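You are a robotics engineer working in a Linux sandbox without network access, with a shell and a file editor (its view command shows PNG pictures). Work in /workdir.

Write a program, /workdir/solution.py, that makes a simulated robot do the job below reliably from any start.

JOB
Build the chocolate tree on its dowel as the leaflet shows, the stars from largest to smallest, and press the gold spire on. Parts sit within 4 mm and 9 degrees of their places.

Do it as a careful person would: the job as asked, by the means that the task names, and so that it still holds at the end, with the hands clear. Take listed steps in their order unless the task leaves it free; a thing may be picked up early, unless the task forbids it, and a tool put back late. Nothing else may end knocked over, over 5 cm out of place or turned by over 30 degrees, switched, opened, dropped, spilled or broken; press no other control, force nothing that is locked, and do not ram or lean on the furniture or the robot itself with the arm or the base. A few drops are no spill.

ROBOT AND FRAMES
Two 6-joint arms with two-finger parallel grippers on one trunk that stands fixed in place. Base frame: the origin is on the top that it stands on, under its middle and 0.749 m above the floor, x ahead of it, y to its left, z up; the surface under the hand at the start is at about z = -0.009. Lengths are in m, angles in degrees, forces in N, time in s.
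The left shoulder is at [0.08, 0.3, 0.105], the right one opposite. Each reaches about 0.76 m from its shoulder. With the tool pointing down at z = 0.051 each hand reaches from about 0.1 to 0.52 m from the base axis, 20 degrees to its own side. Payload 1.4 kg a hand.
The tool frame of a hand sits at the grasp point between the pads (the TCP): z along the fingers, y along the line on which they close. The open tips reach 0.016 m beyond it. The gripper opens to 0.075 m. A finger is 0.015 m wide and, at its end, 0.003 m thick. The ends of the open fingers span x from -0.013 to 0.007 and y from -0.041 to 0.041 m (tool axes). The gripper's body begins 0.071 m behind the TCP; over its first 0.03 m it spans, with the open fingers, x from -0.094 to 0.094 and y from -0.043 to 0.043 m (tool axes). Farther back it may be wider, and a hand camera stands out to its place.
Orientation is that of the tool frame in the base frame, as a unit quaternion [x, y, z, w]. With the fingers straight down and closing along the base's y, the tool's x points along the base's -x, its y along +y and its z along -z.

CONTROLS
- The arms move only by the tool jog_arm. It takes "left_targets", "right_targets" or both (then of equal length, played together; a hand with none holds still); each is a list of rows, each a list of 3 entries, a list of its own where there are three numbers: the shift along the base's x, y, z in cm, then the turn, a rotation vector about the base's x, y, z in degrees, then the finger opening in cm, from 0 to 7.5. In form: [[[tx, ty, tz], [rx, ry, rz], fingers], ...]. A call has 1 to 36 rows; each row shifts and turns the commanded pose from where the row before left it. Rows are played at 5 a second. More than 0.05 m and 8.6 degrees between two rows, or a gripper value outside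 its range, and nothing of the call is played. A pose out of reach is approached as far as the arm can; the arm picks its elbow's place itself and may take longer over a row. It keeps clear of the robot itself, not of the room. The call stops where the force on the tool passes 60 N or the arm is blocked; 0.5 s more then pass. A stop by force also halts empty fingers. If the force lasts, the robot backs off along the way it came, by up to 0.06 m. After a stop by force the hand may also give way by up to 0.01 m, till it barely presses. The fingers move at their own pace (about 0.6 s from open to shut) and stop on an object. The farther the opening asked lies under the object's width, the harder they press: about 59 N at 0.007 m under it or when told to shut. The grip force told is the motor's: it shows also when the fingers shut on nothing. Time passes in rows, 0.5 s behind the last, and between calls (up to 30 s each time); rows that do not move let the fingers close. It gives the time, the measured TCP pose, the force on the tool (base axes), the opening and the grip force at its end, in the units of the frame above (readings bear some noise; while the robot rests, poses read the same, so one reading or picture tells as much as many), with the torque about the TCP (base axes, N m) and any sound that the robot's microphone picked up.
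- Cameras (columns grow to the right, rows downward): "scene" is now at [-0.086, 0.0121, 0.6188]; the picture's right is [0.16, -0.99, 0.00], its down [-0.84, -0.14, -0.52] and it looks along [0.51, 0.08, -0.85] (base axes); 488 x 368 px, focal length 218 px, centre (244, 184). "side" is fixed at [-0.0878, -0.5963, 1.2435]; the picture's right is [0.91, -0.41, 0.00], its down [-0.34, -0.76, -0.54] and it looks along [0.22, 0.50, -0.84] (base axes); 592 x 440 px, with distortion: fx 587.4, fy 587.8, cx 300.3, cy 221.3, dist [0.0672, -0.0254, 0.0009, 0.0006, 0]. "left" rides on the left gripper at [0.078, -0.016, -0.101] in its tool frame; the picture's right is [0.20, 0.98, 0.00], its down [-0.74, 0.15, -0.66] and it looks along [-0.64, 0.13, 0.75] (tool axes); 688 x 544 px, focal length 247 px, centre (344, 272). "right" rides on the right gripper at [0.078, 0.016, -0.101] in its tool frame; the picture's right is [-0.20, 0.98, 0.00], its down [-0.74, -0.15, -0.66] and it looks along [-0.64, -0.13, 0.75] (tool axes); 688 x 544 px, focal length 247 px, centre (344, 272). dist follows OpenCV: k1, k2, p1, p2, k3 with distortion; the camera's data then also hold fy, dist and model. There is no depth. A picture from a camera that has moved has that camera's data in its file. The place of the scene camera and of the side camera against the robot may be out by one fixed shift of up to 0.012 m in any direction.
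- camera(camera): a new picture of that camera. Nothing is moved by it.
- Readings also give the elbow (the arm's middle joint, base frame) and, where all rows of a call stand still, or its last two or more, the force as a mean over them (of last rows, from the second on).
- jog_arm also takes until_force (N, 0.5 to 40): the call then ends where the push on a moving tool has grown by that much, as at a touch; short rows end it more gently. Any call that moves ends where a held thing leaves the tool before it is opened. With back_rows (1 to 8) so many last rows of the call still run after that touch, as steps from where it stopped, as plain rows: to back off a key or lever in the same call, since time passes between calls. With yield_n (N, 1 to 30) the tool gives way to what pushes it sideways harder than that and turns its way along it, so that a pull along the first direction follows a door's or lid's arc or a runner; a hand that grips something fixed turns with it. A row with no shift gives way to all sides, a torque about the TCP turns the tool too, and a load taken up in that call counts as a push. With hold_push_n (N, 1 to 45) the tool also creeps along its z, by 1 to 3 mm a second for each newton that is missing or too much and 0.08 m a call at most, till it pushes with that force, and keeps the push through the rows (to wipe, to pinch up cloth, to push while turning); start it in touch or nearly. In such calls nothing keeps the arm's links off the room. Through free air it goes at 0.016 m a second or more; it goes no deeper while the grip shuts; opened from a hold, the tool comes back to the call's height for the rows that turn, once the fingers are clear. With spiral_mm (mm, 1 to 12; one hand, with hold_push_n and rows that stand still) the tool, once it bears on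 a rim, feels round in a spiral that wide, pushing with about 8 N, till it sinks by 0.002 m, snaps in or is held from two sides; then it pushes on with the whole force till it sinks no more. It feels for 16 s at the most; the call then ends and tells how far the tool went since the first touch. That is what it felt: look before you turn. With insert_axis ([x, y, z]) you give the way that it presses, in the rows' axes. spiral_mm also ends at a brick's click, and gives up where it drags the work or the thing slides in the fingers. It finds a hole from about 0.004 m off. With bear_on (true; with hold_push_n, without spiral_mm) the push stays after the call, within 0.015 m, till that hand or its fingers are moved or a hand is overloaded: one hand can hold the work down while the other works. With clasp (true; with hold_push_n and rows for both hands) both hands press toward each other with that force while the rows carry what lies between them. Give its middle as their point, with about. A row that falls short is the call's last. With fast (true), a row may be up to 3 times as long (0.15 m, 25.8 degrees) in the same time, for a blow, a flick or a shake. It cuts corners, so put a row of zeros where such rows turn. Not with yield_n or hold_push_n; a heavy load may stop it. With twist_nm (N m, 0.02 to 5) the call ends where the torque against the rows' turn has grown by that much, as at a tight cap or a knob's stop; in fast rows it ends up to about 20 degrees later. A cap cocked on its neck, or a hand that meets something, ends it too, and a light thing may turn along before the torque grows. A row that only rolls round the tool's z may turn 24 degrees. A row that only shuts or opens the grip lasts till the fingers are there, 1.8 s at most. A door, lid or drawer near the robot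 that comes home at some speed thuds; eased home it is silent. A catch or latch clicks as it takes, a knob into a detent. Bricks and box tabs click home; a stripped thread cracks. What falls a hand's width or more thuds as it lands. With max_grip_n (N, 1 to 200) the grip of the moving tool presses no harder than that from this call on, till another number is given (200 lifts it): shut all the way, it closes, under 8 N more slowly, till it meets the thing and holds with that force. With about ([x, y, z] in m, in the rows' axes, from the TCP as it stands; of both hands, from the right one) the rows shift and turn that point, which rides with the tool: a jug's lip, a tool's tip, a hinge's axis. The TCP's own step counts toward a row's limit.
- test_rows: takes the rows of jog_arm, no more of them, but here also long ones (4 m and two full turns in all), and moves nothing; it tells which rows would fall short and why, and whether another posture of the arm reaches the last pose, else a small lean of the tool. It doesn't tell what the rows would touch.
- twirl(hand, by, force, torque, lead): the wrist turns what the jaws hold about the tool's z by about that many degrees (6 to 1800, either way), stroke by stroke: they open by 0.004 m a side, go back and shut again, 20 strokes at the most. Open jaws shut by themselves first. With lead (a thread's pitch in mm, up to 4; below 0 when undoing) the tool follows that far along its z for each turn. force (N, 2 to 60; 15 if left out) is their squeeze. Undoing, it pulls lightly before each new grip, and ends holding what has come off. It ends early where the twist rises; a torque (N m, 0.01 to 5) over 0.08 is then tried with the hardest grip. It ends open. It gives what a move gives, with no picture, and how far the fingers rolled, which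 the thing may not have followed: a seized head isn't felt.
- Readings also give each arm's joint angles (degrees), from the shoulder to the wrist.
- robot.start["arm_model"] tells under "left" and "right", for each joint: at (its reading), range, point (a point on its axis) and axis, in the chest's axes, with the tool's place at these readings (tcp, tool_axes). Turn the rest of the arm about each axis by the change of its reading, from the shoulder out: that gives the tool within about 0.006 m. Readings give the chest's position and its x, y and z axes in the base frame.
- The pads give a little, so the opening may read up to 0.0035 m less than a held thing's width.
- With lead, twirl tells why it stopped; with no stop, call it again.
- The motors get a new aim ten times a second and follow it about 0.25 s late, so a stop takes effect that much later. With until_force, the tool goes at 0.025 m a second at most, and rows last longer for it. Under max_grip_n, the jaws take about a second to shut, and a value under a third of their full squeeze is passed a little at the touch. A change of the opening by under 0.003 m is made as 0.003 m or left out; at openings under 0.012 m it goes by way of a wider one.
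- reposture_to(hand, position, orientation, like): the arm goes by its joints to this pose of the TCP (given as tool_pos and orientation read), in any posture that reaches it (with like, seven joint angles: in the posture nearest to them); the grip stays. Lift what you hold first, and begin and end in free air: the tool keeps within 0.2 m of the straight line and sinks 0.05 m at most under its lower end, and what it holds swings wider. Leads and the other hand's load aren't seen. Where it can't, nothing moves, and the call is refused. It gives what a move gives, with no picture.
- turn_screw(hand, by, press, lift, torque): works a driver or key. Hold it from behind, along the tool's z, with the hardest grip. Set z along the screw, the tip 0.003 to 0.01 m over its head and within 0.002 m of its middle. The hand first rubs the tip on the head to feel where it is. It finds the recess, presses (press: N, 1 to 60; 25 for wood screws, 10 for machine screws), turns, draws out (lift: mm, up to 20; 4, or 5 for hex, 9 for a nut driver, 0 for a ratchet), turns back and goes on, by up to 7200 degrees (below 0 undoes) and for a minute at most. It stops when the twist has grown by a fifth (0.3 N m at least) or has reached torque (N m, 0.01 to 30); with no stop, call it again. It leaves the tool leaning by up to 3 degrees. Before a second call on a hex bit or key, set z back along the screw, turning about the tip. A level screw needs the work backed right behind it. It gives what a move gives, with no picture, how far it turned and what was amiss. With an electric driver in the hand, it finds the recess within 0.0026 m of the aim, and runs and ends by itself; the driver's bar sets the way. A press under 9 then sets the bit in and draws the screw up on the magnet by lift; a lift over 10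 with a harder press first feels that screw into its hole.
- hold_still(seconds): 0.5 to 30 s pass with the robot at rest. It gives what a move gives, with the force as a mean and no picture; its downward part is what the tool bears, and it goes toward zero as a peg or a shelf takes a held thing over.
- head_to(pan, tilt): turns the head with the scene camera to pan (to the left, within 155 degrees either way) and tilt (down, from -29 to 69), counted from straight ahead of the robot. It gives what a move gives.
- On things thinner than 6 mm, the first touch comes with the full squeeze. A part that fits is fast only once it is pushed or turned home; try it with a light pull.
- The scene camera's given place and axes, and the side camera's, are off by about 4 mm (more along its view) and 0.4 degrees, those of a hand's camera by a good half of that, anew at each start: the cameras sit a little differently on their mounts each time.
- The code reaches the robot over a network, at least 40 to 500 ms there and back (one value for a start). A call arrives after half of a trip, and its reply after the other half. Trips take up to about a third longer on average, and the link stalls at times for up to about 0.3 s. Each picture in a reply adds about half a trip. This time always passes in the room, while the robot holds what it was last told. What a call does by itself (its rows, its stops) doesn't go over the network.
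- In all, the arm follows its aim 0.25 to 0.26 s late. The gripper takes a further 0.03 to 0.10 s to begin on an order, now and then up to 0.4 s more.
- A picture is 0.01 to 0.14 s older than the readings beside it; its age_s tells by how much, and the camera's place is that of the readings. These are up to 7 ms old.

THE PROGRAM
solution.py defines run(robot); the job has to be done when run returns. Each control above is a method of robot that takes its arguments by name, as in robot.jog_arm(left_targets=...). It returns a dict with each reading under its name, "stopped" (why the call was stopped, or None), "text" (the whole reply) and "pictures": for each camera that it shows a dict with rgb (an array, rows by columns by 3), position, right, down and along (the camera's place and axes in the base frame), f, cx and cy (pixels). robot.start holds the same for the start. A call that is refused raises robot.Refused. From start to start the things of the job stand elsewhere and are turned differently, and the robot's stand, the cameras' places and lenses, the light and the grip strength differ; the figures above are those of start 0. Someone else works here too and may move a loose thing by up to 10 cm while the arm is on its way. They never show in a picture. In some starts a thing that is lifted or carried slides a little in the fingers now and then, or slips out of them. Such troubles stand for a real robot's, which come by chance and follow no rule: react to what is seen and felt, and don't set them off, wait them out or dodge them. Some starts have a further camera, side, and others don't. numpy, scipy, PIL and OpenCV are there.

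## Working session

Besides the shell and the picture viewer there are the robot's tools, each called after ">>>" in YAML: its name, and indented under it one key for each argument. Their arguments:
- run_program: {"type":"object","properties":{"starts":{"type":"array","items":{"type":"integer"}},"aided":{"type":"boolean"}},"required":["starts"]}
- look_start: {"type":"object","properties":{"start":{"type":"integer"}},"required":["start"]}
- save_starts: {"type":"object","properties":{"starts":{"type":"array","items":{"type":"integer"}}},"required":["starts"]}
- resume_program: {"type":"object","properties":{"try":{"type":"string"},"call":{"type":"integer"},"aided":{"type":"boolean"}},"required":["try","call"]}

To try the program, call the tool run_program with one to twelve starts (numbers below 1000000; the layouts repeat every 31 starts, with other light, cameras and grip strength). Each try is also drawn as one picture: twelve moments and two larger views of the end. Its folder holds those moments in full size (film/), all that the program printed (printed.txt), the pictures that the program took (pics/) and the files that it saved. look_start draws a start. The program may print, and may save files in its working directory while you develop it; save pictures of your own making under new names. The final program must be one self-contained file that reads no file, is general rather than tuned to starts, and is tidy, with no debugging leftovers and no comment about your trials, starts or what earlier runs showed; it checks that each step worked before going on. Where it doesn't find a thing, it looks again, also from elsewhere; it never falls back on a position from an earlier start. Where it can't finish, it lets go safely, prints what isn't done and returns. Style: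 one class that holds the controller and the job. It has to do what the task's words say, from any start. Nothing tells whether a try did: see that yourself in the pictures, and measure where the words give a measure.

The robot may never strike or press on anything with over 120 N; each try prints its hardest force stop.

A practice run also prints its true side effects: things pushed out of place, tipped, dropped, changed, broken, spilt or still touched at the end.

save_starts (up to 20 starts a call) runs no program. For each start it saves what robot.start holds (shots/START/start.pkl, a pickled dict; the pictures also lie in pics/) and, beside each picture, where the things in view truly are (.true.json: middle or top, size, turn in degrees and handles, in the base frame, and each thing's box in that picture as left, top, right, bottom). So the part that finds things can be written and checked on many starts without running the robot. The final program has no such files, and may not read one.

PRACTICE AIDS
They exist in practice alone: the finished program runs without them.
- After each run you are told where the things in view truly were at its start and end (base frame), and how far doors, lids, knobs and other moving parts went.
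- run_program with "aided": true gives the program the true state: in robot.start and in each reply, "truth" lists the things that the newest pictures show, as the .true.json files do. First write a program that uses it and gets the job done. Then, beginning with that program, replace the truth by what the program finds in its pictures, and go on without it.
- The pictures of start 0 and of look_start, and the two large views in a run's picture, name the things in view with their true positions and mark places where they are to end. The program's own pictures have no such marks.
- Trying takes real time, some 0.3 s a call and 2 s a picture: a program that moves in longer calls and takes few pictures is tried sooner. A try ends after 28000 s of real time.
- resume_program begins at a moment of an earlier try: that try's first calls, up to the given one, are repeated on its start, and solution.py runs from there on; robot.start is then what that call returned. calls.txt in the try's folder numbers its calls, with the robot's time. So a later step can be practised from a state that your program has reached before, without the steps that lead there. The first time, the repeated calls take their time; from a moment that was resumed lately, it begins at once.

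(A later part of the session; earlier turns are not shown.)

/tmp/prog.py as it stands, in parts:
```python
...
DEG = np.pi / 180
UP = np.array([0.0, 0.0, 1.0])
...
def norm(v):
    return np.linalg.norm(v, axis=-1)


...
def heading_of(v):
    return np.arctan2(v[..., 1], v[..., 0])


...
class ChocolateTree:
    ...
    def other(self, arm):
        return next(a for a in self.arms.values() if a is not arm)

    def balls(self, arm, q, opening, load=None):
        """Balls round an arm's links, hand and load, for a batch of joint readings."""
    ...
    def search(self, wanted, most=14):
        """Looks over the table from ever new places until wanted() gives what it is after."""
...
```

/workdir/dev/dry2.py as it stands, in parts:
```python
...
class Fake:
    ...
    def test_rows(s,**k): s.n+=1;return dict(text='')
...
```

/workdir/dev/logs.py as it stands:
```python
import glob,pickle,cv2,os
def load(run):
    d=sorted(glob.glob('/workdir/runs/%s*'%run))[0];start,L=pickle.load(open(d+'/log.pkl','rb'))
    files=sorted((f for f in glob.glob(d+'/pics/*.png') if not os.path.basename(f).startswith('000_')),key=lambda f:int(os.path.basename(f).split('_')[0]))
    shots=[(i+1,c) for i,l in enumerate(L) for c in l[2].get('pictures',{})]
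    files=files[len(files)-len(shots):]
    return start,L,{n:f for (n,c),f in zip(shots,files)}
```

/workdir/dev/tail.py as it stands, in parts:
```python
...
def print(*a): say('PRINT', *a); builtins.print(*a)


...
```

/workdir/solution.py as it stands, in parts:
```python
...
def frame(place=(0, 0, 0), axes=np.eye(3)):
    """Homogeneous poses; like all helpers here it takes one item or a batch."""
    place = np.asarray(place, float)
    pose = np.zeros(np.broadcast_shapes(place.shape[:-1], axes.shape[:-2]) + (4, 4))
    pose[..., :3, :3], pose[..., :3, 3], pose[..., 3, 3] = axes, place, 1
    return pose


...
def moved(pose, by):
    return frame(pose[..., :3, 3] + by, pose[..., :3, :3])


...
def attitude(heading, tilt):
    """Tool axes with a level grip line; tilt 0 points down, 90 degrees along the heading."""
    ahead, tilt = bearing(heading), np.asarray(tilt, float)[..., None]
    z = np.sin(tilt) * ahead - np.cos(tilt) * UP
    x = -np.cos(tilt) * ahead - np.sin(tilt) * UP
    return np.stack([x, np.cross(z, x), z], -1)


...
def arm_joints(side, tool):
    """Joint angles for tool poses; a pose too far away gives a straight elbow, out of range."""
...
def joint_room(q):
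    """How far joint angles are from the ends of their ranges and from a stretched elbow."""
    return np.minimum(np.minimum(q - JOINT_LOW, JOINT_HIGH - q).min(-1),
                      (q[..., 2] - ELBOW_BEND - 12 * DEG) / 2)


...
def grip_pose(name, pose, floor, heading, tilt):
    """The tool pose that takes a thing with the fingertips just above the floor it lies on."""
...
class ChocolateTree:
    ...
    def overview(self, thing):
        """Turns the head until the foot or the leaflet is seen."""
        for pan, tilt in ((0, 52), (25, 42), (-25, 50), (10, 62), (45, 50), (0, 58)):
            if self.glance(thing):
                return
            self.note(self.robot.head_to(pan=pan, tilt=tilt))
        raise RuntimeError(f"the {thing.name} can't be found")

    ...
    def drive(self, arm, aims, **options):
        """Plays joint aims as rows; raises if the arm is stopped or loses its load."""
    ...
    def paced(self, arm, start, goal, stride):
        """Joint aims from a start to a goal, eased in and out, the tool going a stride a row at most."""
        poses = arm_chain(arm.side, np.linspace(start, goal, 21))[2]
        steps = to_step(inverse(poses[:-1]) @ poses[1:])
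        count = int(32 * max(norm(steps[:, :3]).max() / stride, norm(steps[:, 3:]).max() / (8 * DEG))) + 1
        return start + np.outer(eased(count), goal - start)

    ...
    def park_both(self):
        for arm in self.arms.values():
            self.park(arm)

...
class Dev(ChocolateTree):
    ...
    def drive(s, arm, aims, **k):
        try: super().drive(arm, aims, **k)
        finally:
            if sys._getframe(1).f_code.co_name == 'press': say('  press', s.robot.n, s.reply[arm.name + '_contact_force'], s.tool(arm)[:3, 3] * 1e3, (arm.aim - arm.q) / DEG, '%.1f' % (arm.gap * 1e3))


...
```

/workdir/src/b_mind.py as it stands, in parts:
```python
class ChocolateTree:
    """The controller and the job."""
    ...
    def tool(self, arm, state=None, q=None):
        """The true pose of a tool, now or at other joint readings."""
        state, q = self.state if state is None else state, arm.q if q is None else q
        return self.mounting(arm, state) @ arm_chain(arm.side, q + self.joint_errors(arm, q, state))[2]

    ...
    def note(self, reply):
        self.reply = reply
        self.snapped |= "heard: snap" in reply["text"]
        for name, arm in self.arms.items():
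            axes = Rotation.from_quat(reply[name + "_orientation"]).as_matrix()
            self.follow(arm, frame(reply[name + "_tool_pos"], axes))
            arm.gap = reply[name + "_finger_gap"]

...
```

>>> run_program:
  starts: [29,39,9,42,43,44,45,46,48,38,31,60]
  aided: true

```text
start 29: the program ran to its end; ended at 1018 s after 710 calls; force stops 0; side effects: none; picture: runs/033_start29/film.png
truly, at the start (base frame, m): marble tree foot middle [0.377, 0.009, 0.097], turned -104.0 degrees; chocolate trunk middle [0.23, 0.122, 0.007], turned 108.0 degrees; chocolate star middle [0.36, -0.426, 0.0], turned -45.0 degrees; white chocolate ring middle [0.477, 0.305, 0.001], turned 61.0 degrees; chocolate star middle [0.402, 0.204, 0.0], turned -82.0 degrees; white chocolate ring middle [0.201, -0.09, 0.001], turned -68.0 degrees; chocolate star middle [0.272, 0.429, 0.0], turned -64.0 degrees; white chocolate ring middle [0.38, -0.299, 0.001], turned 28.0 degrees; chocolate star middle [0.379, -0.169, 0.0], turned 67.0 degrees; white chocolate ring middle [0.092, -0.18, 0.001], turned 61.0 degrees; chocolate star middle [0.211, 0.275, 0.0], turned 3.0 degrees; white chocolate ring middle [0.501, 0.221, 0.001], turned 62.0 degrees; chocolate star middle [0.276, -0.234, 0.0], turned -98.0 degrees; gold spire middle [0.532, -0.114, 0.008], turned -45.0 degrees; chocolate tree leaflet middle [0.635, 0.326, 0.127], turned -91.0 degrees
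truly, at the end (base frame, m): marble tree foot middle [0.379, 0.009, 0.097], turned -104.0 degrees; chocolate trunk middle [0.379, 0.008, 0.031], turned 73.0 degrees; chocolate star middle [0.379, 0.009, 0.05], turned 11.0 degrees; white chocolate ring middle [0.378, 0.009, 0.141], turned 22.0 degrees; chocolate star middle [0.379, 0.009, 0.076], turned -140.0 degrees; white chocolate ring middle [0.379, 0.009, 0.063], turned -32.0 degrees; chocolate star middle [0.379, 0.009, 0.102], turned -169.0 degrees; white chocolate ring middle [0.378, 0.009, 0.115], turned 69.0 degrees; chocolate star middle [0.379, 0.009, 0.128], turned 41.0 degrees; white chocolate ring middle [0.092, -0.18, 0.001], turned 61.0 degrees; chocolate star middle [0.379, 0.009, 0.154], turned -49.0 degrees; white chocolate ring middle [0.379, 0.008, 0.089], turned 24.0 degrees; chocolate star middle [0.276, -0.234, 0.0], turned -98.0 degrees; gold spire middle [0.532, -0.114, 0.008], turned -45.0 degrees; chocolate tree leaflet middle [0.635, 0.326, 0.127], turned -91.0 degrees
Trouble: the left arm can't follow its way.
Trouble: the left arm can't follow its way.
Trouble: the left arm was stopped: a pose was out of reach.
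Trouble: the left arm was stopped: a pose was out of reach.
Trouble: the left arm can't follow its way.
Trouble: the left arm can't follow its way.
Trouble: the left arm was stopped: a pose was out of reach.
Trouble: the left arm can't follow its way.
Trouble: the right arm can't follow its way.
Trouble: the left arm was stopped: a pose was out of reach.
Trouble: the right arm can't follow its way.
Trouble: the left arm can't follow its way.
Not done: these parts aren't on the tree: ring, star 6, spire
stack 10 snapped False calls 710 pics 134 clock 1014.5 cpu 60

start 39: the program ran to its end; ended at 1060 s after 882 calls; force stops 0; side effects: none; picture: runs/033_start39/film.png
truly, at the start (base frame, m): marble tree foot middle [0.493, -0.149, 0.102], turned -22.0 degrees; chocolate trunk middle [0.212, 0.097, 0.012], turned -54.0 degrees; chocolate star middle [0.399, -0.431, 0.005], turned -133.0 degrees; white chocolate ring middle [0.259, 0.174, 0.006], turned 57.0 degrees; chocolate star middle [0.373, 0.047, 0.005], turned -101.0 degrees; white chocolate ring middle [0.374, 0.197, 0.006], turned 178.0 degrees; chocolate star middle [0.252, 0.392, 0.005], turned 38.0 degrees; white chocolate ring middle [0.248, -0.436, 0.006], turned 70.0 degrees; chocolate star middle [0.184, -0.084, 0.005], turned 85.0 degrees; white chocolate ring middle [0.29, -0.081, 0.006], turned -101.0 degrees; chocolate star middle [0.454, 0.277, 0.005], turned 65.0 degrees; white chocolate ring middle [0.483, 0.366, 0.006], turned 83.0 degrees; chocolate star middle [0.078, -0.129, 0.005], turned 34.0 degrees; gold spire middle [0.274, -0.295, 0.012], turned 178.0 degrees; chocolate tree leaflet middle [0.645, 0.195, 0.132], turned -93.0 degrees
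truly, at the end (base frame, m): marble tree foot middle [0.494, -0.148, 0.102], turned -21.0 degrees; chocolate trunk middle [0.495, -0.148, 0.036], turned -154.0 degrees; chocolate star middle [0.495, -0.148, 0.055], turned -71.0 degrees; white chocolate ring middle [0.494, -0.149, 0.145], turned 2.0 degrees; chocolate star middle [0.494, -0.149, 0.081], turned -101.0 degrees; white chocolate ring middle [0.495, -0.148, 0.094], turned 137.0 degrees; chocolate star middle [0.495, -0.149, 0.107], turned -71.0 degrees; white chocolate ring middle [0.494, -0.148, 0.119], turned 90.0 degrees; chocolate star middle [0.495, -0.148, 0.132], turned 20.0 degrees; chocolate star middle [0.494, -0.148, 0.158], turned -11.0 degrees; white chocolate ring middle [0.495, -0.149, 0.171], turned -16.0 degrees; chocolate star middle [0.494, -0.149, 0.184], turned 79.0 degrees; gold spire middle [0.494, -0.148, 0.225], turned -155.0 degrees
stack 13 snapped True calls 882 pics 170 clock 1059.5 cpu 57

start 9: the program ran to its end; ended at 1274 s after 870 calls; force stops 0; side effects: none; picture: runs/033_start9/film.png
truly, at the start (base frame, m): marble tree foot middle [0.299, 0.092, 0.098], turned -179.0 degrees; chocolate trunk middle [0.359, 0.489, 0.007], turned 98.0 degrees; chocolate star middle [0.535, -0.162, 0.0], turned 145.0 degrees; white chocolate ring middle [0.495, 0.126, 0.001], turned 122.0 degrees; chocolate star middle [0.25, 0.284, 0.0], turned -5.0 degrees; white chocolate ring middle [0.276, -0.178, 0.001], turned -75.0 degrees; chocolate star middle [0.44, 0.292, 0.0], turned 172.0 degrees; white chocolate ring middle [0.331, -0.184, 0.001], turned 131.0 degrees; chocolate star middle [0.416, -0.327, 0.0], turned 173.0 degrees; white chocolate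 ring middle [0.271, -0.053, 0.001], turned 141.0 degrees; chocolate star middle [0.514, 0.431, 0.0], turned 113.0 degrees; white chocolate ring middle [0.482, 0.054, 0.001], turned 73.0 degrees; chocolate star middle [0.144, -0.171, 0.0], turned -145.0 degrees; gold spire middle [0.548, -0.022, 0.008], turned -180.0 degrees; chocolate tree leaflet middle [0.676, 0.233, 0.127], turned -93.0 degrees
truly, at the end (base frame, m): marble tree foot middle [0.299, 0.091, 0.098], turned -179.0 degrees; chocolate trunk middle [0.3, 0.091, 0.031], turned 27.0 degrees; chocolate star middle [0.299, 0.091, 0.05], turned -150.0 degrees; white chocolate ring middle [0.299, 0.091, 0.115], turned 113.0 degrees; chocolate star middle [0.3, 0.091, 0.076], turned 0.0 degrees; white chocolate ring middle [0.299, 0.092, 0.141], turned -41.0 degrees; chocolate star middle [0.299, 0.091, 0.102], turned 90.0 degrees; white chocolate ring middle [0.299, 0.091, 0.167], turned 134.0 degrees; chocolate star middle [0.299, 0.092, 0.128], turned -119.0 degrees; white chocolate ring middle [0.299, 0.092, 0.063], turned 150.0 degrees; chocolate star middle [0.299, 0.091, 0.154], turned 31.0 degrees; white chocolate ring middle [0.299, 0.091, 0.089], turned 104.0 degrees; chocolate star middle [0.3, 0.092, 0.18], turned -59.0 degrees; gold spire middle [0.299, 0.091, 0.221], turned -135.0 degrees
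Trouble: the left arm was stopped: a pose was out of reach.
Trouble: the left arm can't follow its way.
Trouble: the left arm was stopped: a pose was out of reach.
Trouble: the left arm was stopped: a pose was out of reach.
Trouble: the left arm was stopped: a pose was out of reach.
Trouble: the left arm was stopped: a pose was out of reach.
Trouble: the star 4 slipped out of the fingers.
stack 13 snapped True calls 870 pics 179 clock 1274.0 cpu 64

start 42: the program ran to its end; ended at 1056 s after 811 calls; force stops 0; side effects: none; picture: runs/033_start42/film.png
truly, at the start (base frame, m): marble tree foot middle [0.196, -0.053, 0.097], turned -94.0 degrees; chocolate trunk middle [0.464, -0.071, 0.006], turned 145.0 degrees; chocolate star middle [0.49, -0.409, -0.001], turned 5.0 degrees; white chocolate ring middle [0.276, 0.082, 0.0], turned -10.0 degrees; chocolate star middle [0.405, 0.129, -0.001], turned 27.0 degrees; white chocolate ring middle [0.293, -0.418, 0.0], turned -89.0 degrees; chocolate star middle [0.385, 0.372, -0.001], turned 3.0 degrees; white chocolate ring middle [0.505, -0.139, 0.0], turned -69.0 degrees; chocolate star middle [0.214, -0.291, -0.001], turned -101.0 degrees; white chocolate ring middle [0.327, -0.278, 0.0], turned 29.0 degrees; chocolate star middle [0.504, 0.308, -0.001], turned 130.0 degrees; white chocolate ring middle [0.166, 0.161, 0.0], turned 33.0 degrees; chocolate star middle [0.097, -0.453, -0.001], turned -135.0 degrees; gold spire middle [0.336, -0.118, 0.007], turned 97.0 degrees; chocolate tree leaflet middle [0.66, 0.16, 0.126], turned -95.0 degrees
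truly, at the end (base frame, m): marble tree foot middle [0.196, -0.052, 0.097], turned -94.0 degrees; chocolate trunk middle [0.196, -0.053, 0.03], turned 105.0 degrees; chocolate star middle [0.196, -0.052, 0.049], turned 67.0 degrees; white chocolate ring middle [0.196, -0.052, 0.062], turned -4.0 degrees; chocolate star middle [0.196, -0.052, 0.075], turned -23.0 degrees; white chocolate ring middle [0.196, -0.053, 0.166], turned 15.0 degrees; chocolate star middle [0.196, -0.052, 0.101], turned -113.0 degrees; white chocolate ring middle [0.196, -0.053, 0.14], turned -9.0 degrees; chocolate star middle [0.196, -0.053, 0.127], turned 37.0 degrees; white chocolate ring middle [0.197, -0.053, 0.114], turned 89.0 degrees; chocolate star middle [0.196, -0.053, 0.153], turned 67.0 degrees; white chocolate ring middle [0.196, -0.052, 0.088], turned -42.0 degrees; chocolate star middle [0.196, -0.052, 0.179], turned -83.0 degrees; gold spire middle [0.196, -0.052, 0.22], turned 104.0 degrees
stack 13 snapped True calls 811 pics 154 clock 1055.9 cpu 51

start 43: the program ran to its end; ended at 1055 s after 848 calls; force stops 0; side effects: none; picture: runs/033_start43/film.png
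truly, at the start (base frame, m): marble tree foot middle [0.179, 0.026, 0.094], turned -60.0 degrees; chocolate trunk middle [0.474, 0.228, 0.003], turned -118.0 degrees; chocolate star middle [0.654, -0.097, -0.004], turned 71.0 degrees; white chocolate ring middle [0.284, 0.34, -0.003], turned -93.0 degrees; chocolate star middle [0.354, 0.171, -0.004], turned -139.0 degrees; white chocolate ring middle [0.311, -0.279, -0.003], turned 124.0 degrees; chocolate star middle [0.252, 0.423, -0.004], turned 18.0 degrees; white chocolate ring middle [0.203, -0.117, -0.003], turned -177.0 degrees; chocolate star middle [0.378, -0.181, -0.004], turned -161.0 degrees; white chocolate ring middle [0.397, 0.024, -0.003], turned -169.0 degrees; chocolate star middle [0.395, 0.351, -0.004], turned 86.0 degrees; white chocolate ring middle [0.477, 0.299, -0.003], turned -71.0 degrees; chocolate star middle [0.385, -0.045, -0.004], turned 98.0 degrees; gold spire middle [0.515, 0.034, 0.004], turned 118.0 degrees; chocolate tree leaflet middle [0.617, 0.365, 0.123], turned -85.0 degrees
truly, at the end (base frame, m): marble tree foot middle [0.249, 0.04, 0.094], turned -60.0 degrees; chocolate trunk middle [0.249, 0.04, 0.027], turned 107.0 degrees; chocolate star middle [0.249, 0.04, 0.046], turned 91.0 degrees; white chocolate ring middle [0.25, 0.041, 0.111], turned 163.0 degrees; chocolate star middle [0.249, 0.041, 0.072], turned -120.0 degrees; chocolate star middle [0.25, 0.041, 0.098], turned -29.0 degrees; white chocolate ring middle [0.249, 0.04, 0.085], turned -179.0 degrees; chocolate star middle [0.249, 0.04, 0.124], turned -120.0 degrees; white chocolate ring middle [0.25, 0.04, 0.059], turned -169.0 degrees; chocolate star middle [0.25, 0.041, 0.15], turned 30.0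 degrees; white chocolate ring middle [0.25, 0.041, 0.163], turned -147.0 degrees; chocolate star middle [0.249, 0.04, 0.176], turned 60.0 degrees; gold spire middle [0.249, 0.04, 0.217], turned 138.0 degrees; chocolate tree leaflet middle [0.617, 0.365, 0.123], turned -85.0 degrees
Trouble: the tree isn't where it was.
stack 13 snapped True calls 848 pics 155 clock 1055.0 cpu 51

start 44: the program ran to its end; ended at 1106 s after 849 calls; force stops 0; side effects: none; picture: runs/033_start44/film.png
truly, at the start (base frame, m): marble tree foot middle [0.241, -0.069, 0.097], turned 78.0 degrees; chocolate trunk middle [0.497, 0.083, 0.007], turned -71.0 degrees; chocolate star middle [0.472, -0.451, 0.0], turned 24.0 degrees; white chocolate ring middle [0.279, 0.063, 0.001], turned -168.0 degrees; chocolate star middle [0.403, 0.223, 0.0], turned 171.0 degrees; white chocolate ring middle [0.247, -0.351, 0.001], turned -2.0 degrees; chocolate star middle [0.184, 0.22, 0.0], turned 97.0 degrees; white chocolate ring middle [0.332, -0.225, 0.001], turned -7.0 degrees; chocolate star middle [0.478, -0.058, 0.0], turned -11.0 degrees; white chocolate ring middle [0.424, -0.31, 0.001], turned 7.0 degrees; chocolate star middle [0.404, 0.351, 0.0], turned -21.0 degrees; white chocolate ring middle [0.41, 0.034, 0.001], turned 51.0 degrees; chocolate star middle [0.477, -0.154, 0.0], turned 73.0 degrees; gold spire middle [0.361, 0.112, 0.007], turned -143.0 degrees; chocolate tree leaflet middle [0.657, 0.238, 0.126], turned -92.0 degrees
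truly, at the end (base frame, m): marble tree foot middle [0.158, -0.028, 0.097], turned 79.0 degrees; chocolate trunk middle [0.158, -0.028, 0.031], turned -31.0 degrees; chocolate star middle [0.157, -0.028, 0.05], turned 131.0 degrees; white chocolate ring middle [0.158, -0.028, 0.063], turned 142.0 degrees; chocolate star middle [0.157, -0.028, 0.076], turned 161.0 degrees; white chocolate ring middle [0.158, -0.028, 0.14], turned 33.0 degrees; chocolate star middle [0.157, -0.028, 0.101], turned 71.0 degrees; white chocolate ring middle [0.157, -0.028, 0.114], turned 47.0 degrees; chocolate star middle [0.157, -0.028, 0.127], turned 41.0 degrees; white chocolate ring middle [0.157, -0.028, 0.166], turned 77.0 degrees; chocolate star middle [0.158, -0.028, 0.153], turned -110.0 degrees; white chocolate ring middle [0.157, -0.028, 0.088], turned 90.0 degrees; chocolate star middle [0.157, -0.028, 0.179], turned 101.0 degrees; gold spire middle [0.158, -0.028, 0.22], turned 100.0 degrees
stack 13 snapped True calls 849 pics 165 clock 1105.6 cpu 54

start 45: the program ran to its end; ended at 1088 s after 807 calls; force stops 0; side effects: none; picture: runs/033_start45/film.png
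truly, at the start (base frame, m): marble tree foot middle [0.351, 0.029, 0.098], turned -93.0 degrees; chocolate trunk middle [0.216, -0.013, 0.008], turned -41.0 degrees; chocolate star middle [0.39, -0.208, 0.001], turned -76.0 degrees; white chocolate ring middle [0.096, 0.089, 0.002], turned 121.0 degrees; chocolate star middle [0.284, 0.233, 0.001], turned 107.0 degrees; white chocolate ring middle [0.212, 0.067, 0.002], turned -11.0 degrees; chocolate star middle [0.265, 0.431, 0.001], turned 73.0 degrees; white chocolate ring middle [0.472, -0.32, 0.002], turned -124.0 degrees; chocolate star middle [0.546, -0.094, 0.001], turned 162.0 degrees; white chocolate ring middle [0.386, -0.318, 0.002], turned 1.0 degrees; chocolate star middle [0.408, 0.298, 0.001], turned 127.0 degrees; white chocolate ring middle [0.604, 0.052, 0.002], turned 152.0 degrees; chocolate star middle [0.365, -0.428, 0.001], turned -21.0 degrees; gold spire middle [0.194, -0.165, 0.009], turned 4.0 degrees; chocolate tree leaflet middle [0.611, 0.328, 0.128], turned -87.0 degrees
truly, at the end (base frame, m): marble tree foot middle [0.351, 0.029, 0.098], turned -93.0 degrees; chocolate trunk middle [0.351, 0.03, 0.032], turned -4.0 degrees; chocolate star middle [0.351, 0.029, 0.051], turned -70.0 degrees; white chocolate ring middle [0.351, 0.029, 0.116], turned -159.0 degrees; chocolate star middle [0.351, 0.029, 0.077], turned 20.0 degrees; white chocolate ring middle [0.352, 0.03, 0.064], turned -20.0 degrees; chocolate star middle [0.351, 0.029, 0.103], turned 49.0 degrees; white chocolate ring middle [0.352, 0.029, 0.168], turned -58.0 degrees; chocolate star middle [0.351, 0.029, 0.129], turned -160.0 degrees; white chocolate ring middle [0.351, 0.03, 0.142], turned 67.0 degrees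; chocolate star middle [0.351, 0.03, 0.155], turned 109.0 degrees; white chocolate ring middle [0.351, 0.029, 0.09], turned 172.0 degrees; chocolate star middle [0.351, 0.029, 0.181], turned 80.0 degrees; gold spire middle [0.351, 0.029, 0.222], turned 127.0 degrees; chocolate tree leaflet middle [0.611, 0.328, 0.128], turned -87.0 degrees
Trouble: the star 5 isn't where it was.
stack 13 snapped True calls 807 pics 151 clock 1087.9 cpu 49

start 46: the program ran to its end; ended at 1016 s after 814 calls; force stops 0; side effects: none; picture: runs/033_start46/film.png
truly, at the start (base frame, m): marble tree foot middle [0.15, 0.038, 0.1], turned 77.0 degrees; chocolate trunk middle [0.446, 0.308, 0.01], turned 98.0 degrees; chocolate star middle [0.52, -0.363, 0.003], turned -75.0 degrees; white chocolate ring middle [0.385, 0.145, 0.004], turned 114.0 degrees; chocolate star middle [0.518, -0.122, 0.003], turned -48.0 degrees; white chocolate ring middle [0.259, -0.264, 0.004], turned 51.0 degrees; chocolate star middle [0.342, 0.39, 0.003], turned 128.0 degrees; white chocolate ring middle [0.33, 0.016, 0.004], turned 11.0 degrees; chocolate star middle [0.342, -0.08, 0.003], turned 140.0 degrees; white chocolate ring middle [0.199, -0.177, 0.004], turned 158.0 degrees; chocolate star middle [0.502, 0.421, 0.003], turned 123.0 degrees; white chocolate ring middle [0.119, 0.167, 0.004], turned -18.0 degrees; chocolate star middle [0.139, -0.41, 0.003], turned 91.0 degrees; gold spire middle [0.216, -0.347, 0.011], turned -176.0 degrees; chocolate tree leaflet middle [0.657, 0.232, 0.13], turned -97.0 degrees
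truly, at the end (base frame, m): marble tree foot middle [0.15, 0.038, 0.1], turned 77.0 degrees; chocolate trunk middle [0.15, 0.038, 0.034], turned 11.0 degrees; chocolate star middle [0.149, 0.037, 0.053], turned -11.0 degrees; white chocolate ring middle [0.15, 0.038, 0.143], turned 149.0 degrees; chocolate star middle [0.15, 0.037, 0.079], turned -41.0 degrees; white chocolate ring middle [0.15, 0.037, 0.169], turned 61.0 degrees; chocolate star middle [0.15, 0.038, 0.105], turned 50.0 degrees; white chocolate ring middle [0.15, 0.038, 0.092], turned 70.0 degrees; chocolate star middle [0.15, 0.037, 0.13], turned 139.0 degrees; white chocolate ring middle [0.15, 0.038, 0.118], turned 132.0 degrees; chocolate star middle [0.151, 0.037, 0.156], turned 48.0 degrees; white chocolate ring middle [0.15, 0.038, 0.066], turned -85.0 degrees; chocolate star middle [0.15, 0.037, 0.182], turned 139.0 degrees; gold spire middle [0.15, 0.038, 0.224], turned -103.0 degrees
stack 13 snapped True calls 814 pics 154 clock 1016.0 cpu 55

start 48: the program ran to its end; ended at 1152 s after 835 calls; force stops 0; side effects: none; picture: runs/033_start48/film.png
truly, at the start (base frame, m): marble tree foot middle [0.371, -0.056, 0.095], turned 14.0 degrees; chocolate trunk middle [0.204, -0.024, 0.005], turned -147.0 degrees; chocolate star middle [0.555, -0.185, -0.002], turned 103.0 degrees; white chocolate ring middle [0.503, 0.221, -0.001], turned -175.0 degrees; chocolate star middle [0.314, 0.129, -0.002], turned -72.0 degrees; white chocolate ring middle [0.447, -0.28, -0.001], turned 166.0 degrees; chocolate star middle [0.252, 0.278, -0.002], turned 158.0 degrees; white chocolate ring middle [0.238, -0.283, -0.001], turned 100.0 degrees; chocolate star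 middle [0.575, -0.378, -0.002], turned -92.0 degrees; white chocolate ring middle [0.453, -0.218, -0.001], turned -166.0 degrees; chocolate star middle [0.428, 0.329, -0.002], turned -1.0 degrees; white chocolate ring middle [0.435, 0.115, -0.001], turned -122.0 degrees; chocolate star middle [0.183, -0.419, -0.002], turned -28.0 degrees; gold spire middle [0.517, -0.484, 0.005], turned -150.0 degrees; chocolate tree leaflet middle [0.64, 0.242, 0.124], turned -88.0 degrees
truly, at the end (base frame, m): marble tree foot middle [0.373, -0.053, 0.095], turned 14.0 degrees; chocolate trunk middle [0.373, -0.054, 0.029], turned -137.0 degrees; chocolate star middle [0.373, -0.053, 0.048], turned 130.0 degrees; white chocolate ring middle [0.372, -0.053, 0.164], turned 119.0 degrees; chocolate star middle [0.372, -0.054, 0.074], turned -80.0 degrees; white chocolate ring middle [0.373, -0.053, 0.113], turned -154.0 degrees; chocolate star middle [0.373, -0.053, 0.1], turned 130.0 degrees; white chocolate ring middle [0.373, -0.053, 0.138], turned 124.0 degrees; chocolate star middle [0.373, -0.053, 0.126], turned -80.0 degrees; white chocolate ring middle [0.373, -0.053, 0.061], turned -143.0 degrees; chocolate star middle [0.372, -0.053, 0.151], turned -50.0 degrees; white chocolate ring middle [0.372, -0.053, 0.087], turned -97.0 degrees; chocolate star middle [0.373, -0.053, 0.177], turned 101.0 degrees; gold spire middle [0.373, -0.053, 0.218], turned -140.0 degrees; chocolate tree leaflet middle [0.64, 0.242, 0.124], turned -88.0 degrees
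Trouble: the star 5 isn't where it was.
stack 13 snapped True calls 835 pics 159 clock 1151.9 cpu 55

start 38: the program ran to its end; ended at 1203 s after 850 calls; force stops 0; side effects: none; picture: runs/033_start38/film.png
truly, at the start (base frame, m): marble tree foot middle [0.41, 0.102, 0.097], turned -166.0 degrees; chocolate trunk middle [0.272, 0.278, 0.007], turned 114.0 degrees; chocolate star middle [0.241, -0.266, 0.0], turned -13.0 degrees; white chocolate ring middle [0.426, 0.369, 0.001], turned 114.0 degrees; chocolate star middle [0.555, 0.243, 0.0], turned -149.0 degrees; white chocolate ring middle [0.184, 0.155, 0.001], turned 78.0 degrees; chocolate star middle [0.396, 0.478, 0.0], turned -50.0 degrees; white chocolate ring middle [0.473, -0.132, 0.001], turned -122.0 degrees; chocolate star middle [0.267, -0.02, 0.0], turned -168.0 degrees; white chocolate ring middle [0.438, -0.081, 0.001], turned 25.0 degrees; chocolate star middle [0.628, 0.383, 0.0], turned 140.0 degrees; white chocolate ring middle [0.607, 0.112, 0.001], turned 63.0 degrees; chocolate star middle [0.12, -0.145, 0.0], turned 58.0 degrees; gold spire middle [0.508, -0.039, 0.008], turned 69.0 degrees; chocolate tree leaflet middle [0.789, 0.092, 0.127], turned -136.0 degrees
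truly, at the end (base frame, m): marble tree foot middle [0.411, 0.103, 0.097], turned -166.0 degrees; chocolate trunk middle [0.411, 0.104, 0.031], turned 74.0 degrees; chocolate star middle [0.411, 0.103, 0.05], turned 59.0 degrees; white chocolate ring middle [0.411, 0.103, 0.167], turned 70.0 degrees; chocolate star middle [0.411, 0.103, 0.076], turned -151.0 degrees; white chocolate ring middle [0.411, 0.103, 0.115], turned 154.0 degrees; chocolate star middle [0.411, 0.103, 0.102], turned -121.0 degrees; white chocolate ring middle [0.411, 0.103, 0.141], turned -107.0 degrees; chocolate star middle [0.41, 0.103, 0.128], turned -91.0 degrees; white chocolate ring middle [0.411, 0.103, 0.063], turned 43.0 degrees; chocolate star middle [0.411, 0.103, 0.154], turned 119.0 degrees; white chocolate ring middle [0.41, 0.103, 0.089], turned 77.0 degrees; chocolate star middle [0.411, 0.103, 0.18], turned 149.0 degrees; gold spire middle [0.411, 0.103, 0.221], turned 163.0 degrees
stack 13 snapped True calls 850 pics 156 clock 1202.9 cpu 54

start 31: the program ran to its end; ended at 1161 s after 908 calls; force stops 0; side effects: none; picture: runs/033_start31/film.png
truly, at the start (base frame, m): marble tree foot middle [0.32, 0.118, 0.094], turned -64.0 degrees; chocolate trunk middle [0.288, -0.029, 0.004], turned -113.0 degrees; chocolate star middle [0.533, -0.142, -0.003], turned -158.0 degrees; white chocolate ring middle [0.215, -0.08, -0.002], turned 97.0 degrees; chocolate star middle [0.374, 0.404, -0.003], turned -86.0 degrees; white chocolate ring middle [0.453, 0.098, -0.002], turned 10.0 degrees; chocolate star middle [0.21, 0.465, -0.003], turned 109.0 degrees; white chocolate ring middle [0.416, -0.136, -0.002], turned 171.0 degrees; chocolate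 star middle [0.222, -0.166, -0.003], turned 36.0 degrees; white chocolate ring middle [0.372, -0.263, -0.002], turned 44.0 degrees; chocolate star middle [0.087, 0.161, -0.003], turned -155.0 degrees; white chocolate ring middle [0.39, 0.555, -0.002], turned -32.0 degrees; chocolate star middle [0.389, -0.344, -0.003], turned -57.0 degrees; gold spire middle [0.478, 0.167, 0.005], turned -25.0 degrees; chocolate tree leaflet middle [0.619, 0.388, 0.124], turned -86.0 degrees
truly, at the end (base frame, m): marble tree foot middle [0.32, 0.119, 0.094], turned -64.0 degrees; chocolate trunk middle [0.32, 0.118, 0.028], turned -98.0 degrees; chocolate star middle [0.32, 0.119, 0.047], turned -89.0 degrees; white chocolate ring middle [0.32, 0.119, 0.086], turned 141.0 degrees; chocolate star middle [0.32, 0.118, 0.073], turned -120.0 degrees; white chocolate ring middle [0.32, 0.119, 0.06], turned 9.0 degrees; chocolate star middle [0.32, 0.118, 0.099], turned -26.0 degrees; white chocolate ring middle [0.32, 0.119, 0.112], turned -174.0 degrees; chocolate star middle [0.32, 0.119, 0.125], turned 122.0 degrees; white chocolate ring middle [0.32, 0.118, 0.138], turned 104.0 degrees; chocolate star middle [0.32, 0.119, 0.151], turned 153.0 degrees; white chocolate ring middle [0.32, 0.119, 0.164], turned -107.0 degrees; chocolate star middle [0.321, 0.118, 0.177], turned 3.0 degrees; gold spire middle [0.32, 0.119, 0.218], turned -110.0 degrees; chocolate tree leaflet middle [0.619, 0.388, 0.124], turned -86.0 degrees
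stack 13 snapped True calls 908 pics 184 clock 1161.1 cpu 64

start 60: the program ran to its end; ended at 982 s after 764 calls; force stops 0; side effects: none; picture: runs/033_start60/film.png
truly, at the start (base frame, m): marble tree foot middle [0.377, 0.009, 0.097], turned -104.0 degrees; chocolate trunk middle [0.23, 0.122, 0.007], turned 108.0 degrees; chocolate star middle [0.36, -0.426, 0.0], turned -45.0 degrees; white chocolate ring middle [0.477, 0.305, 0.001], turned 61.0 degrees; chocolate star middle [0.402, 0.204, 0.0], turned -82.0 degrees; white chocolate ring middle [0.201, -0.09, 0.001], turned -68.0 degrees; chocolate star middle [0.272, 0.429, 0.0], turned -64.0 degrees; white chocolate ring middle [0.38, -0.299, 0.001], turned 28.0 degrees; chocolate star middle [0.379, -0.169, 0.0], turned 67.0 degrees; white chocolate ring middle [0.092, -0.18, 0.001], turned 61.0 degrees; chocolate star middle [0.211, 0.275, 0.0], turned 3.0 degrees; white chocolate ring middle [0.501, 0.221, 0.001], turned 62.0 degrees; chocolate star middle [0.276, -0.234, 0.0], turned -98.0 degrees; gold spire middle [0.532, -0.114, 0.008], turned -45.0 degrees; chocolate tree leaflet middle [0.635, 0.326, 0.127], turned -91.0 degrees
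truly, at the end (base frame, m): marble tree foot middle [0.377, 0.009, 0.097], turned -104.0 degrees; chocolate trunk middle [0.378, 0.009, 0.031], turned 73.0 degrees; chocolate star middle [0.377, 0.008, 0.05], turned -51.0 degrees; white chocolate ring middle [0.378, 0.009, 0.141], turned 22.0 degrees; chocolate star middle [0.378, 0.008, 0.076], turned -141.0 degrees; white chocolate ring middle [0.377, 0.009, 0.063], turned -32.0 degrees; chocolate star middle [0.378, 0.009, 0.102], turned -171.0 degrees; white chocolate ring middle [0.377, 0.009, 0.115], turned 67.0 degrees; chocolate star middle [0.377, 0.009, 0.128], turned 39.0 degrees; white chocolate ring middle [0.092, -0.18, 0.001], turned 61.0 degrees; chocolate star middle [0.377, 0.009, 0.154], turned -50.0 degrees; white chocolate ring middle [0.378, 0.009, 0.089], turned 20.0 degrees; chocolate star middle [0.276, -0.234, 0.0], turned -98.0 degrees; gold spire middle [0.532, -0.114, 0.008], turned -45.0 degrees; chocolate tree leaflet middle [0.635, 0.326, 0.127], turned -91.0 degrees
Trouble: the star 1 isn't where it was.
Trouble: the star 5 slipped out of the fingers.
Trouble: the left arm can't follow its way.
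Trouble: the left arm can't follow its way.
Trouble: the left arm was stopped: a pose was out of reach.
Trouble: the left arm was stopped: a pose was out of reach.
Trouble: the left arm was stopped: a pose was out of reach.
Trouble: the left arm can't follow its way.
Trouble: the left arm can't follow its way.
Trouble: the left arm can't follow its way.
Trouble: the left arm can't follow its way.
Trouble: the left arm was stopped: a pose was out of reach.
Trouble: the left arm can't follow its way.
Trouble: the left arm was stopped: a pose was out of reach.
Not done: these parts aren't on the tree: ring, star 6, spire
stack 10 snapped False calls 764 pics 137 clock 982.2 cpu 60
```

```bash
cd /workdir/dev; grep "PLAN\|PRINT" ../runs/033_start29/dev.txt | tail -25 | cut -c1-120; cat > t29b.py <<'E'
from logs import load
for run in ('033_start29',):
    st,L,F=load(run);k=0
    for i,(n,a,r) in enumerate(L):
        t=r.get('text','')
        if 'fall short' in t or 'out of reach' in t:
            k+=1
            if k<14: print(i+1,n,list(a)[0][:5],len(list(a.values())[0]),' '.join(l for l in t.split('\n') if 'short' in l or 'reach' in l or n=='test_rows')[:420])
E
python t29b.py
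```

```text
PLAN 676 t932 ring left h255 a35 cost 1.8  [  8.6 -18.6]
PRINT Trouble: the left arm can't follow its way.
PLAN 677 t932 ring left h255 a45 cost 2.2  [  8.6 -18.6]
PRINT Trouble: the left arm can't follow its way.
PLAN 678 t932 ring left h225 a35 cost 2.5  [  8.6 -18.6]
PRINT Trouble: the left arm was stopped: a pose was out of reach.
PLAN 684 t951 ring left h225 a50 cost 3.1  [  8.6 -18.6]
PRINT Trouble: the left arm was stopped: a pose was out of reach.
PLAN 691 t970 ring left h255 a50 cost 3.4  [  8.6 -18.6]
PRINT Trouble: the left arm can't follow its way.
PLAN 692 t970 ring left h255 a30 cost 3.9  [  8.6 -18.6]
PRINT Trouble: the left arm can't follow its way.
PLAN 693 t970 ring left h225 a30 cost 4.4  [  8.6 -18.6]
PRINT Trouble: the left arm was stopped: a pose was out of reach.
PLAN 699 t990 ring left h240 a50 cost 4.6  [  8.6 -18.6]
PRINT Trouble: the left arm can't follow its way.
PLAN 700 t990 ring right h135 a-5 cost 5.3 relay [  8.6 -18.6]
PRINT Trouble: the right arm can't follow its way.
PLAN 701 t990 ring left h225 a50 cost 5.5  [  8.6 -18.6]
PRINT Trouble: the left arm was stopped: a pose was out of reach.
PLAN 708 t1014 ring right h135 a-20 cost 5.7 relay [  8.6 -18.6]
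PRINT Trouble: the right arm can't follow its way.
PLAN 709 t1014 ring left h255 a40 cost 5.7  [  8.6 -18.6]
PRINT Trouble: the left arm can't follow its way.
PRINT Not done: these parts aren't on the tree: ring, star 6, spire
677 test_rows left_ 33 left hand would fall short: row 32 (row 32: the arm would meet the robot's body; short by 0.006 m and 1.0 degrees; no clear posture reaches the last pose from here; it does with the tool turned by [4.0, 11.0, -9.0] degrees about the base axes)
678 test_rows left_ 32 left hand would fall short: row 31 (row 31: the arm would meet the robot's body; short by 0.005 m and 1.0 degrees; no clear posture reaches the last pose from here; it does with the tool turned by [3.0, 10.0, -11.0] degrees about the base axes)
682 jog_arm left_ 5 left hand out of reach, approached as far as the arm can: row 1 (row 1: the arm would meet the robot's body; short by 0.005 m and 0.0 degrees)
688 jog_arm left_ 5 left hand out of reach, approached as far as the arm can: row 1 (row 1: the arm would meet the robot's body; short by 0.005 m and 0.0 degrees)
692 test_rows left_ 19 left hand would fall short: row 19 (row 19: the arm would meet the robot's body; short by 0.006 m and 0.0 degrees; no clear posture reaches the last pose from here; it does with the tool turned by [3.0, 9.0, -12.0] degrees about the base axes)
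693 test_rows left_ 31 left hand would fall short: row 30 (row 30: the arm would meet the robot's body; short by 0.006 m and 1.0 degrees; no clear posture reaches the last pose from here; it does with the tool turned by [4.0, 12.0, -8.0] degrees about the base axes)
697 jog_arm left_ 5 left hand out of reach, approached as far as the arm can: row 1 (row 1: the arm would meet the robot's body; short by 0.004 m and 0.0 degrees)
700 test_rows left_ 18 left hand would fall short: row 18 (row 18: the arm would meet the robot's body; short by 0.004 m and 0.0 degrees; no clear posture reaches the last pose from here; it does with the tool turned by [13.0, 0.0, -7.0] degrees about the base axes)
701 test_rows right 33 right hand would fall short: row 27, 28, 29, 30 (row 27: the arm would meet the robot's body; short by 0.008 m and 4.0 degrees; no clear posture reaches the last pose from here; it does with the tool turned by [-19.0, 23.0, -2.0] degrees about the base axes)
705 jog_arm left_ 5 left hand out of reach, approached as far as the arm can: row 1 (row 1: the arm would meet the robot's body; short by 0.005 m and 0.0 degrees)
709 test_rows right 18 right hand would fall short: row 16, 17, 18 (row 16: the arm would meet the robot's body; short by 0.007 m and 3.0 degrees; no clear posture reaches the last pose from here; it does with the tool turned by [-18.0, 22.0, -10.0] degrees about the base axes)
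710 test_rows left_ 32 left hand would fall short: row 31 (row 31: the arm would meet the robot's body; short by 0.006 m and 1.0 degrees; no clear posture reaches the last pose from here; it does with the tool turned by [4.0, 11.0, -10.0] degrees about the base axes)
```

View /workdir/runs/033_start29/film.png

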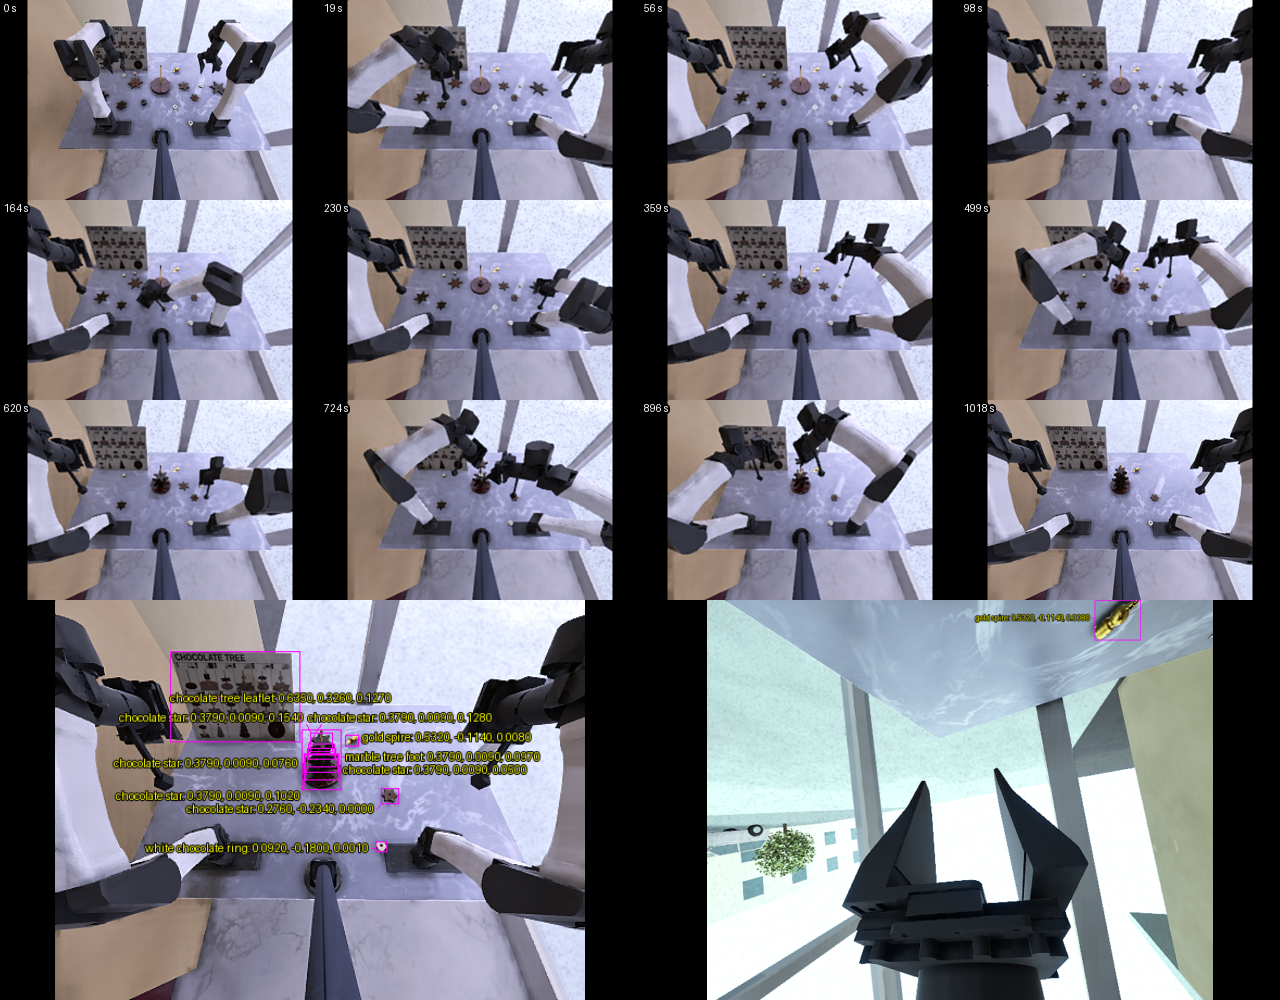

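```bash
cd /workdir/dev; cat > body.py <<'E'
from replay import *
import re
def dists(K,arm):
    c,r=K.balls(arm,arm.q,arm.gap);m=K.other(arm);o,orr=K.balls(m,m.q,m.gap)
    D=norm(c[6:,None]-o)-r[6:,None]-orr;i,j=np.unravel_index(D.argmin(),D.shape);out=['mate %d(%d,%d)'%(D.min()*1e3,i+6,j)]
    D=norm(c[16:,None]-c[:5])-r[16:,None]-r[:5];i,j=np.unravel_index(D.argmin(),D.shape);out+=['own %d(%d,%d)'%(D.min()*1e3,i+16,j)]
    for nm,P in (('stand',K.stand[:1]),('pole',K.stand[1:]),('plate',K.plates)):
        d=np.min([(c[6:]@p.planes[:,:3].T+p.planes[:,3]).max(1)-r[6:] for p in P],0);out+=['%s %d(%d)'%(nm,d.min()*1e3,d.argmin()+6)]
    return out
for d in sorted(glob.glob('/workdir/runs/03[0-3]_*')):
    run=os.path.basename(d)
    try: st,L,F=load(run)
    except Exception: continue
    K=ChocolateTree(Record(start=st));K.state*=0
    for i,(n,a,r) in enumerate(L):
        t=r.get('text','')
        if n=='jog_arm' and 'out of reach' in t:
            K.note(r);K.state*=0;arm=K.arms[list(a)[0].split('_')[0]];T=K.tool(arm)
            print(run[1:].replace('start',''),i+1,arm.name[0],re.search(r'\(row \d+: ([^;]*)',t)[1][-12:],(T[:3,3]*1e3).round(),'h%d a%d'%(heading_of(np.cross(T[:3,1],UP))/DEG,np.arctan2(-T[2,0],-T[2,2])/DEG),*[x for x in dists(K,arm) if int(x.split()[1].split('(')[0])<70])
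E
python body.py
```

```text
31_10 682 r robot's body [  87. -427.   62.] h-3 a26 own 15(56,1) plate 31(38)
31_21 636 r robot's body [  99. -152.   32.] h2 a32 own 32(22,1) stand 39(24) pole 67(13) plate 15(64)
31_21 655 l robot's body [  85. -155.   42.] h1 a22 mate 48(76,0) stand 44(55) pole 66(6) plate 14(58)
31_23 75 l robot's body [ 78. 131.  41.] h-136 a48 own 22(22,1) stand 42(48) plate 30(67)
32_28 63 l robot's body [156. 189.  25.] h14 a45 own 14(24,1) stand 57(33) plate 11(32)
32_28 300 l he other arm [255. 299. 112.] h50 a35 mate 51(19,38) own 56(32,1)
32_32 698 r robot's body [ 81. -16.  17.] h56 a-12 stand -2(53) pole 31(38)
32_33 414 l robot's body [161.  72.  35.] h-61 a37 own 32(36,1) stand 40(22) plate 39(32)
32_35 654 r robot's body [ 115. -427.   32.] h-2 a27 own 9(24,1) plate 10(41)
32_35 710 l robot's body [  71. -167.   76.] h-169 a35 mate 37(18,3) stand 61(73) plate 45(38)
33_29 682 l robot's body [  94. -193.   70.] h-136 a34 mate 30(51,0) plate 37(58)
33_29 688 l robot's body [  96. -189.   67.] h-135 a49 mate 45(45,0) stand 58(22) plate 35(58)
33_29 697 l robot's body [  95. -190.   71.] h-136 a29 mate 27(51,0) plate 37(58)
33_29 705 l robot's body [  97. -190.   67.] h-135 a49 mate 45(45,0) stand 58(22) plate 35(58)
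33_60 729 l robot's body [  96. -188.   73.] h-151 a34 mate 31(51,0) plate 40(58)
33_60 735 l robot's body [  89. -187.   77.] h-31 a43 mate 24(16,3) stand 35(32) pole 45(12) plate 45(58)
33_60 742 l robot's body [  94. -191.   70.] h-136 a39 mate 36(48,0) plate 37(58)
33_60 752 l robot's body [  90. -185.   75.] h-31 a52 mate 31(16,3) stand 15(36) pole 28(12) plate 44(58)
33_60 761 l robot's body [  96. -191.   69.] h-135 a50 mate 44(45,0) stand 59(22) plate 37(58)
33_9 208 l robot's body [208. 308.  56.] h-32 a45 own -3(29,1) plate 40(32)
33_9 254 l robot's body [216. 316.  26.] h-37 a34 own 19(29,1) plate 33(32)
33_9 273 l robot's body [215. 312.  26.] h-38 a34 own 17(29,1) plate 33(32)
33_9 279 l robot's body [216. 314.  54.] h-37 a45 own 12(29,1) plate 38(32)
33_9 285 l robot's body [216. 313.  28.] h-37 a35 own 16(29,1) plate 35(32)
```

```bash
cd /workdir; cat src/*.py > solution.py; cat >> solution.py <<'E'

import re, pickle
def run(robot):
    J = ChocolateTree(robot)
    J.overview(J.leaflet); J.overview(J.foot); J.park_both()
    J.state[:] *= 0
    out = []
    def probe(arm, tool, opening, depth=0.12):
        arm.opening = opening
        top = arm_joints(arm.side, moved(tool, depth * UP))
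        low = arm_joints(arm.side, moved(tool, np.linspace(depth, 0, 25)[1:, None] * UP))
        if joint_room(np.r_[low, top[None]]).min() < 0: return None
        aims = np.r_[np.linspace(arm.aim, top, 12)[1:], low]
        t = robot.test_rows(**{arm.name + "_targets": J.rows(arm, aims)})["text"]
        out.append((arm.name, opening, aims, t))
        m = re.search(r'fall short: row ([\d, ]+)', t)
        if not m: return 0
        rows = [int(x) for x in m[1].replace(',', ' ').split()]
        return (36 - rows[0]) * 5 if rows[0] > 11 else 999
    arm = J.arms['left']
    for a in (arm,):
        via = arm_joints(1, frame((0.25, 0.15, 0.33), attitude(-40 * DEG, 45 * DEG)))
        end = arm_joints(1, frame((0.16, -0.13, 0.25), attitude(-75 * DEG, 45 * DEG)))
        J.drive(a, np.r_[J.paced(a, a.aim, via, 0.03), J.paced(a, via, end, 0.03)])
    ring = frame((0.092, -0.18, -0.006))
    for name in ('left',):
        print(name)
        for tilt in (-20, 0, 20, 35, 50, 65):
            print(tilt, [probe(J.arms[name], grip_pose('ring', ring, -0.006, h * DEG, tilt * DEG), 0.04) for h in range(-180, 31, 30)])
    print('tip map')
    for x in (0.02, 0.06, 0.09, 0.11, 0.13, 0.15):
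        print(x, [probe(arm, frame((x, y, 0.008), attitude(-90 * DEG, 35 * DEG)), 0) for y in np.arange(-0.13, -0.26, -0.015)])
    pickle.dump(out, open('probe.pkl', 'wb'))
E
python -m py_compile solution.py
```

```text
(no output)
```

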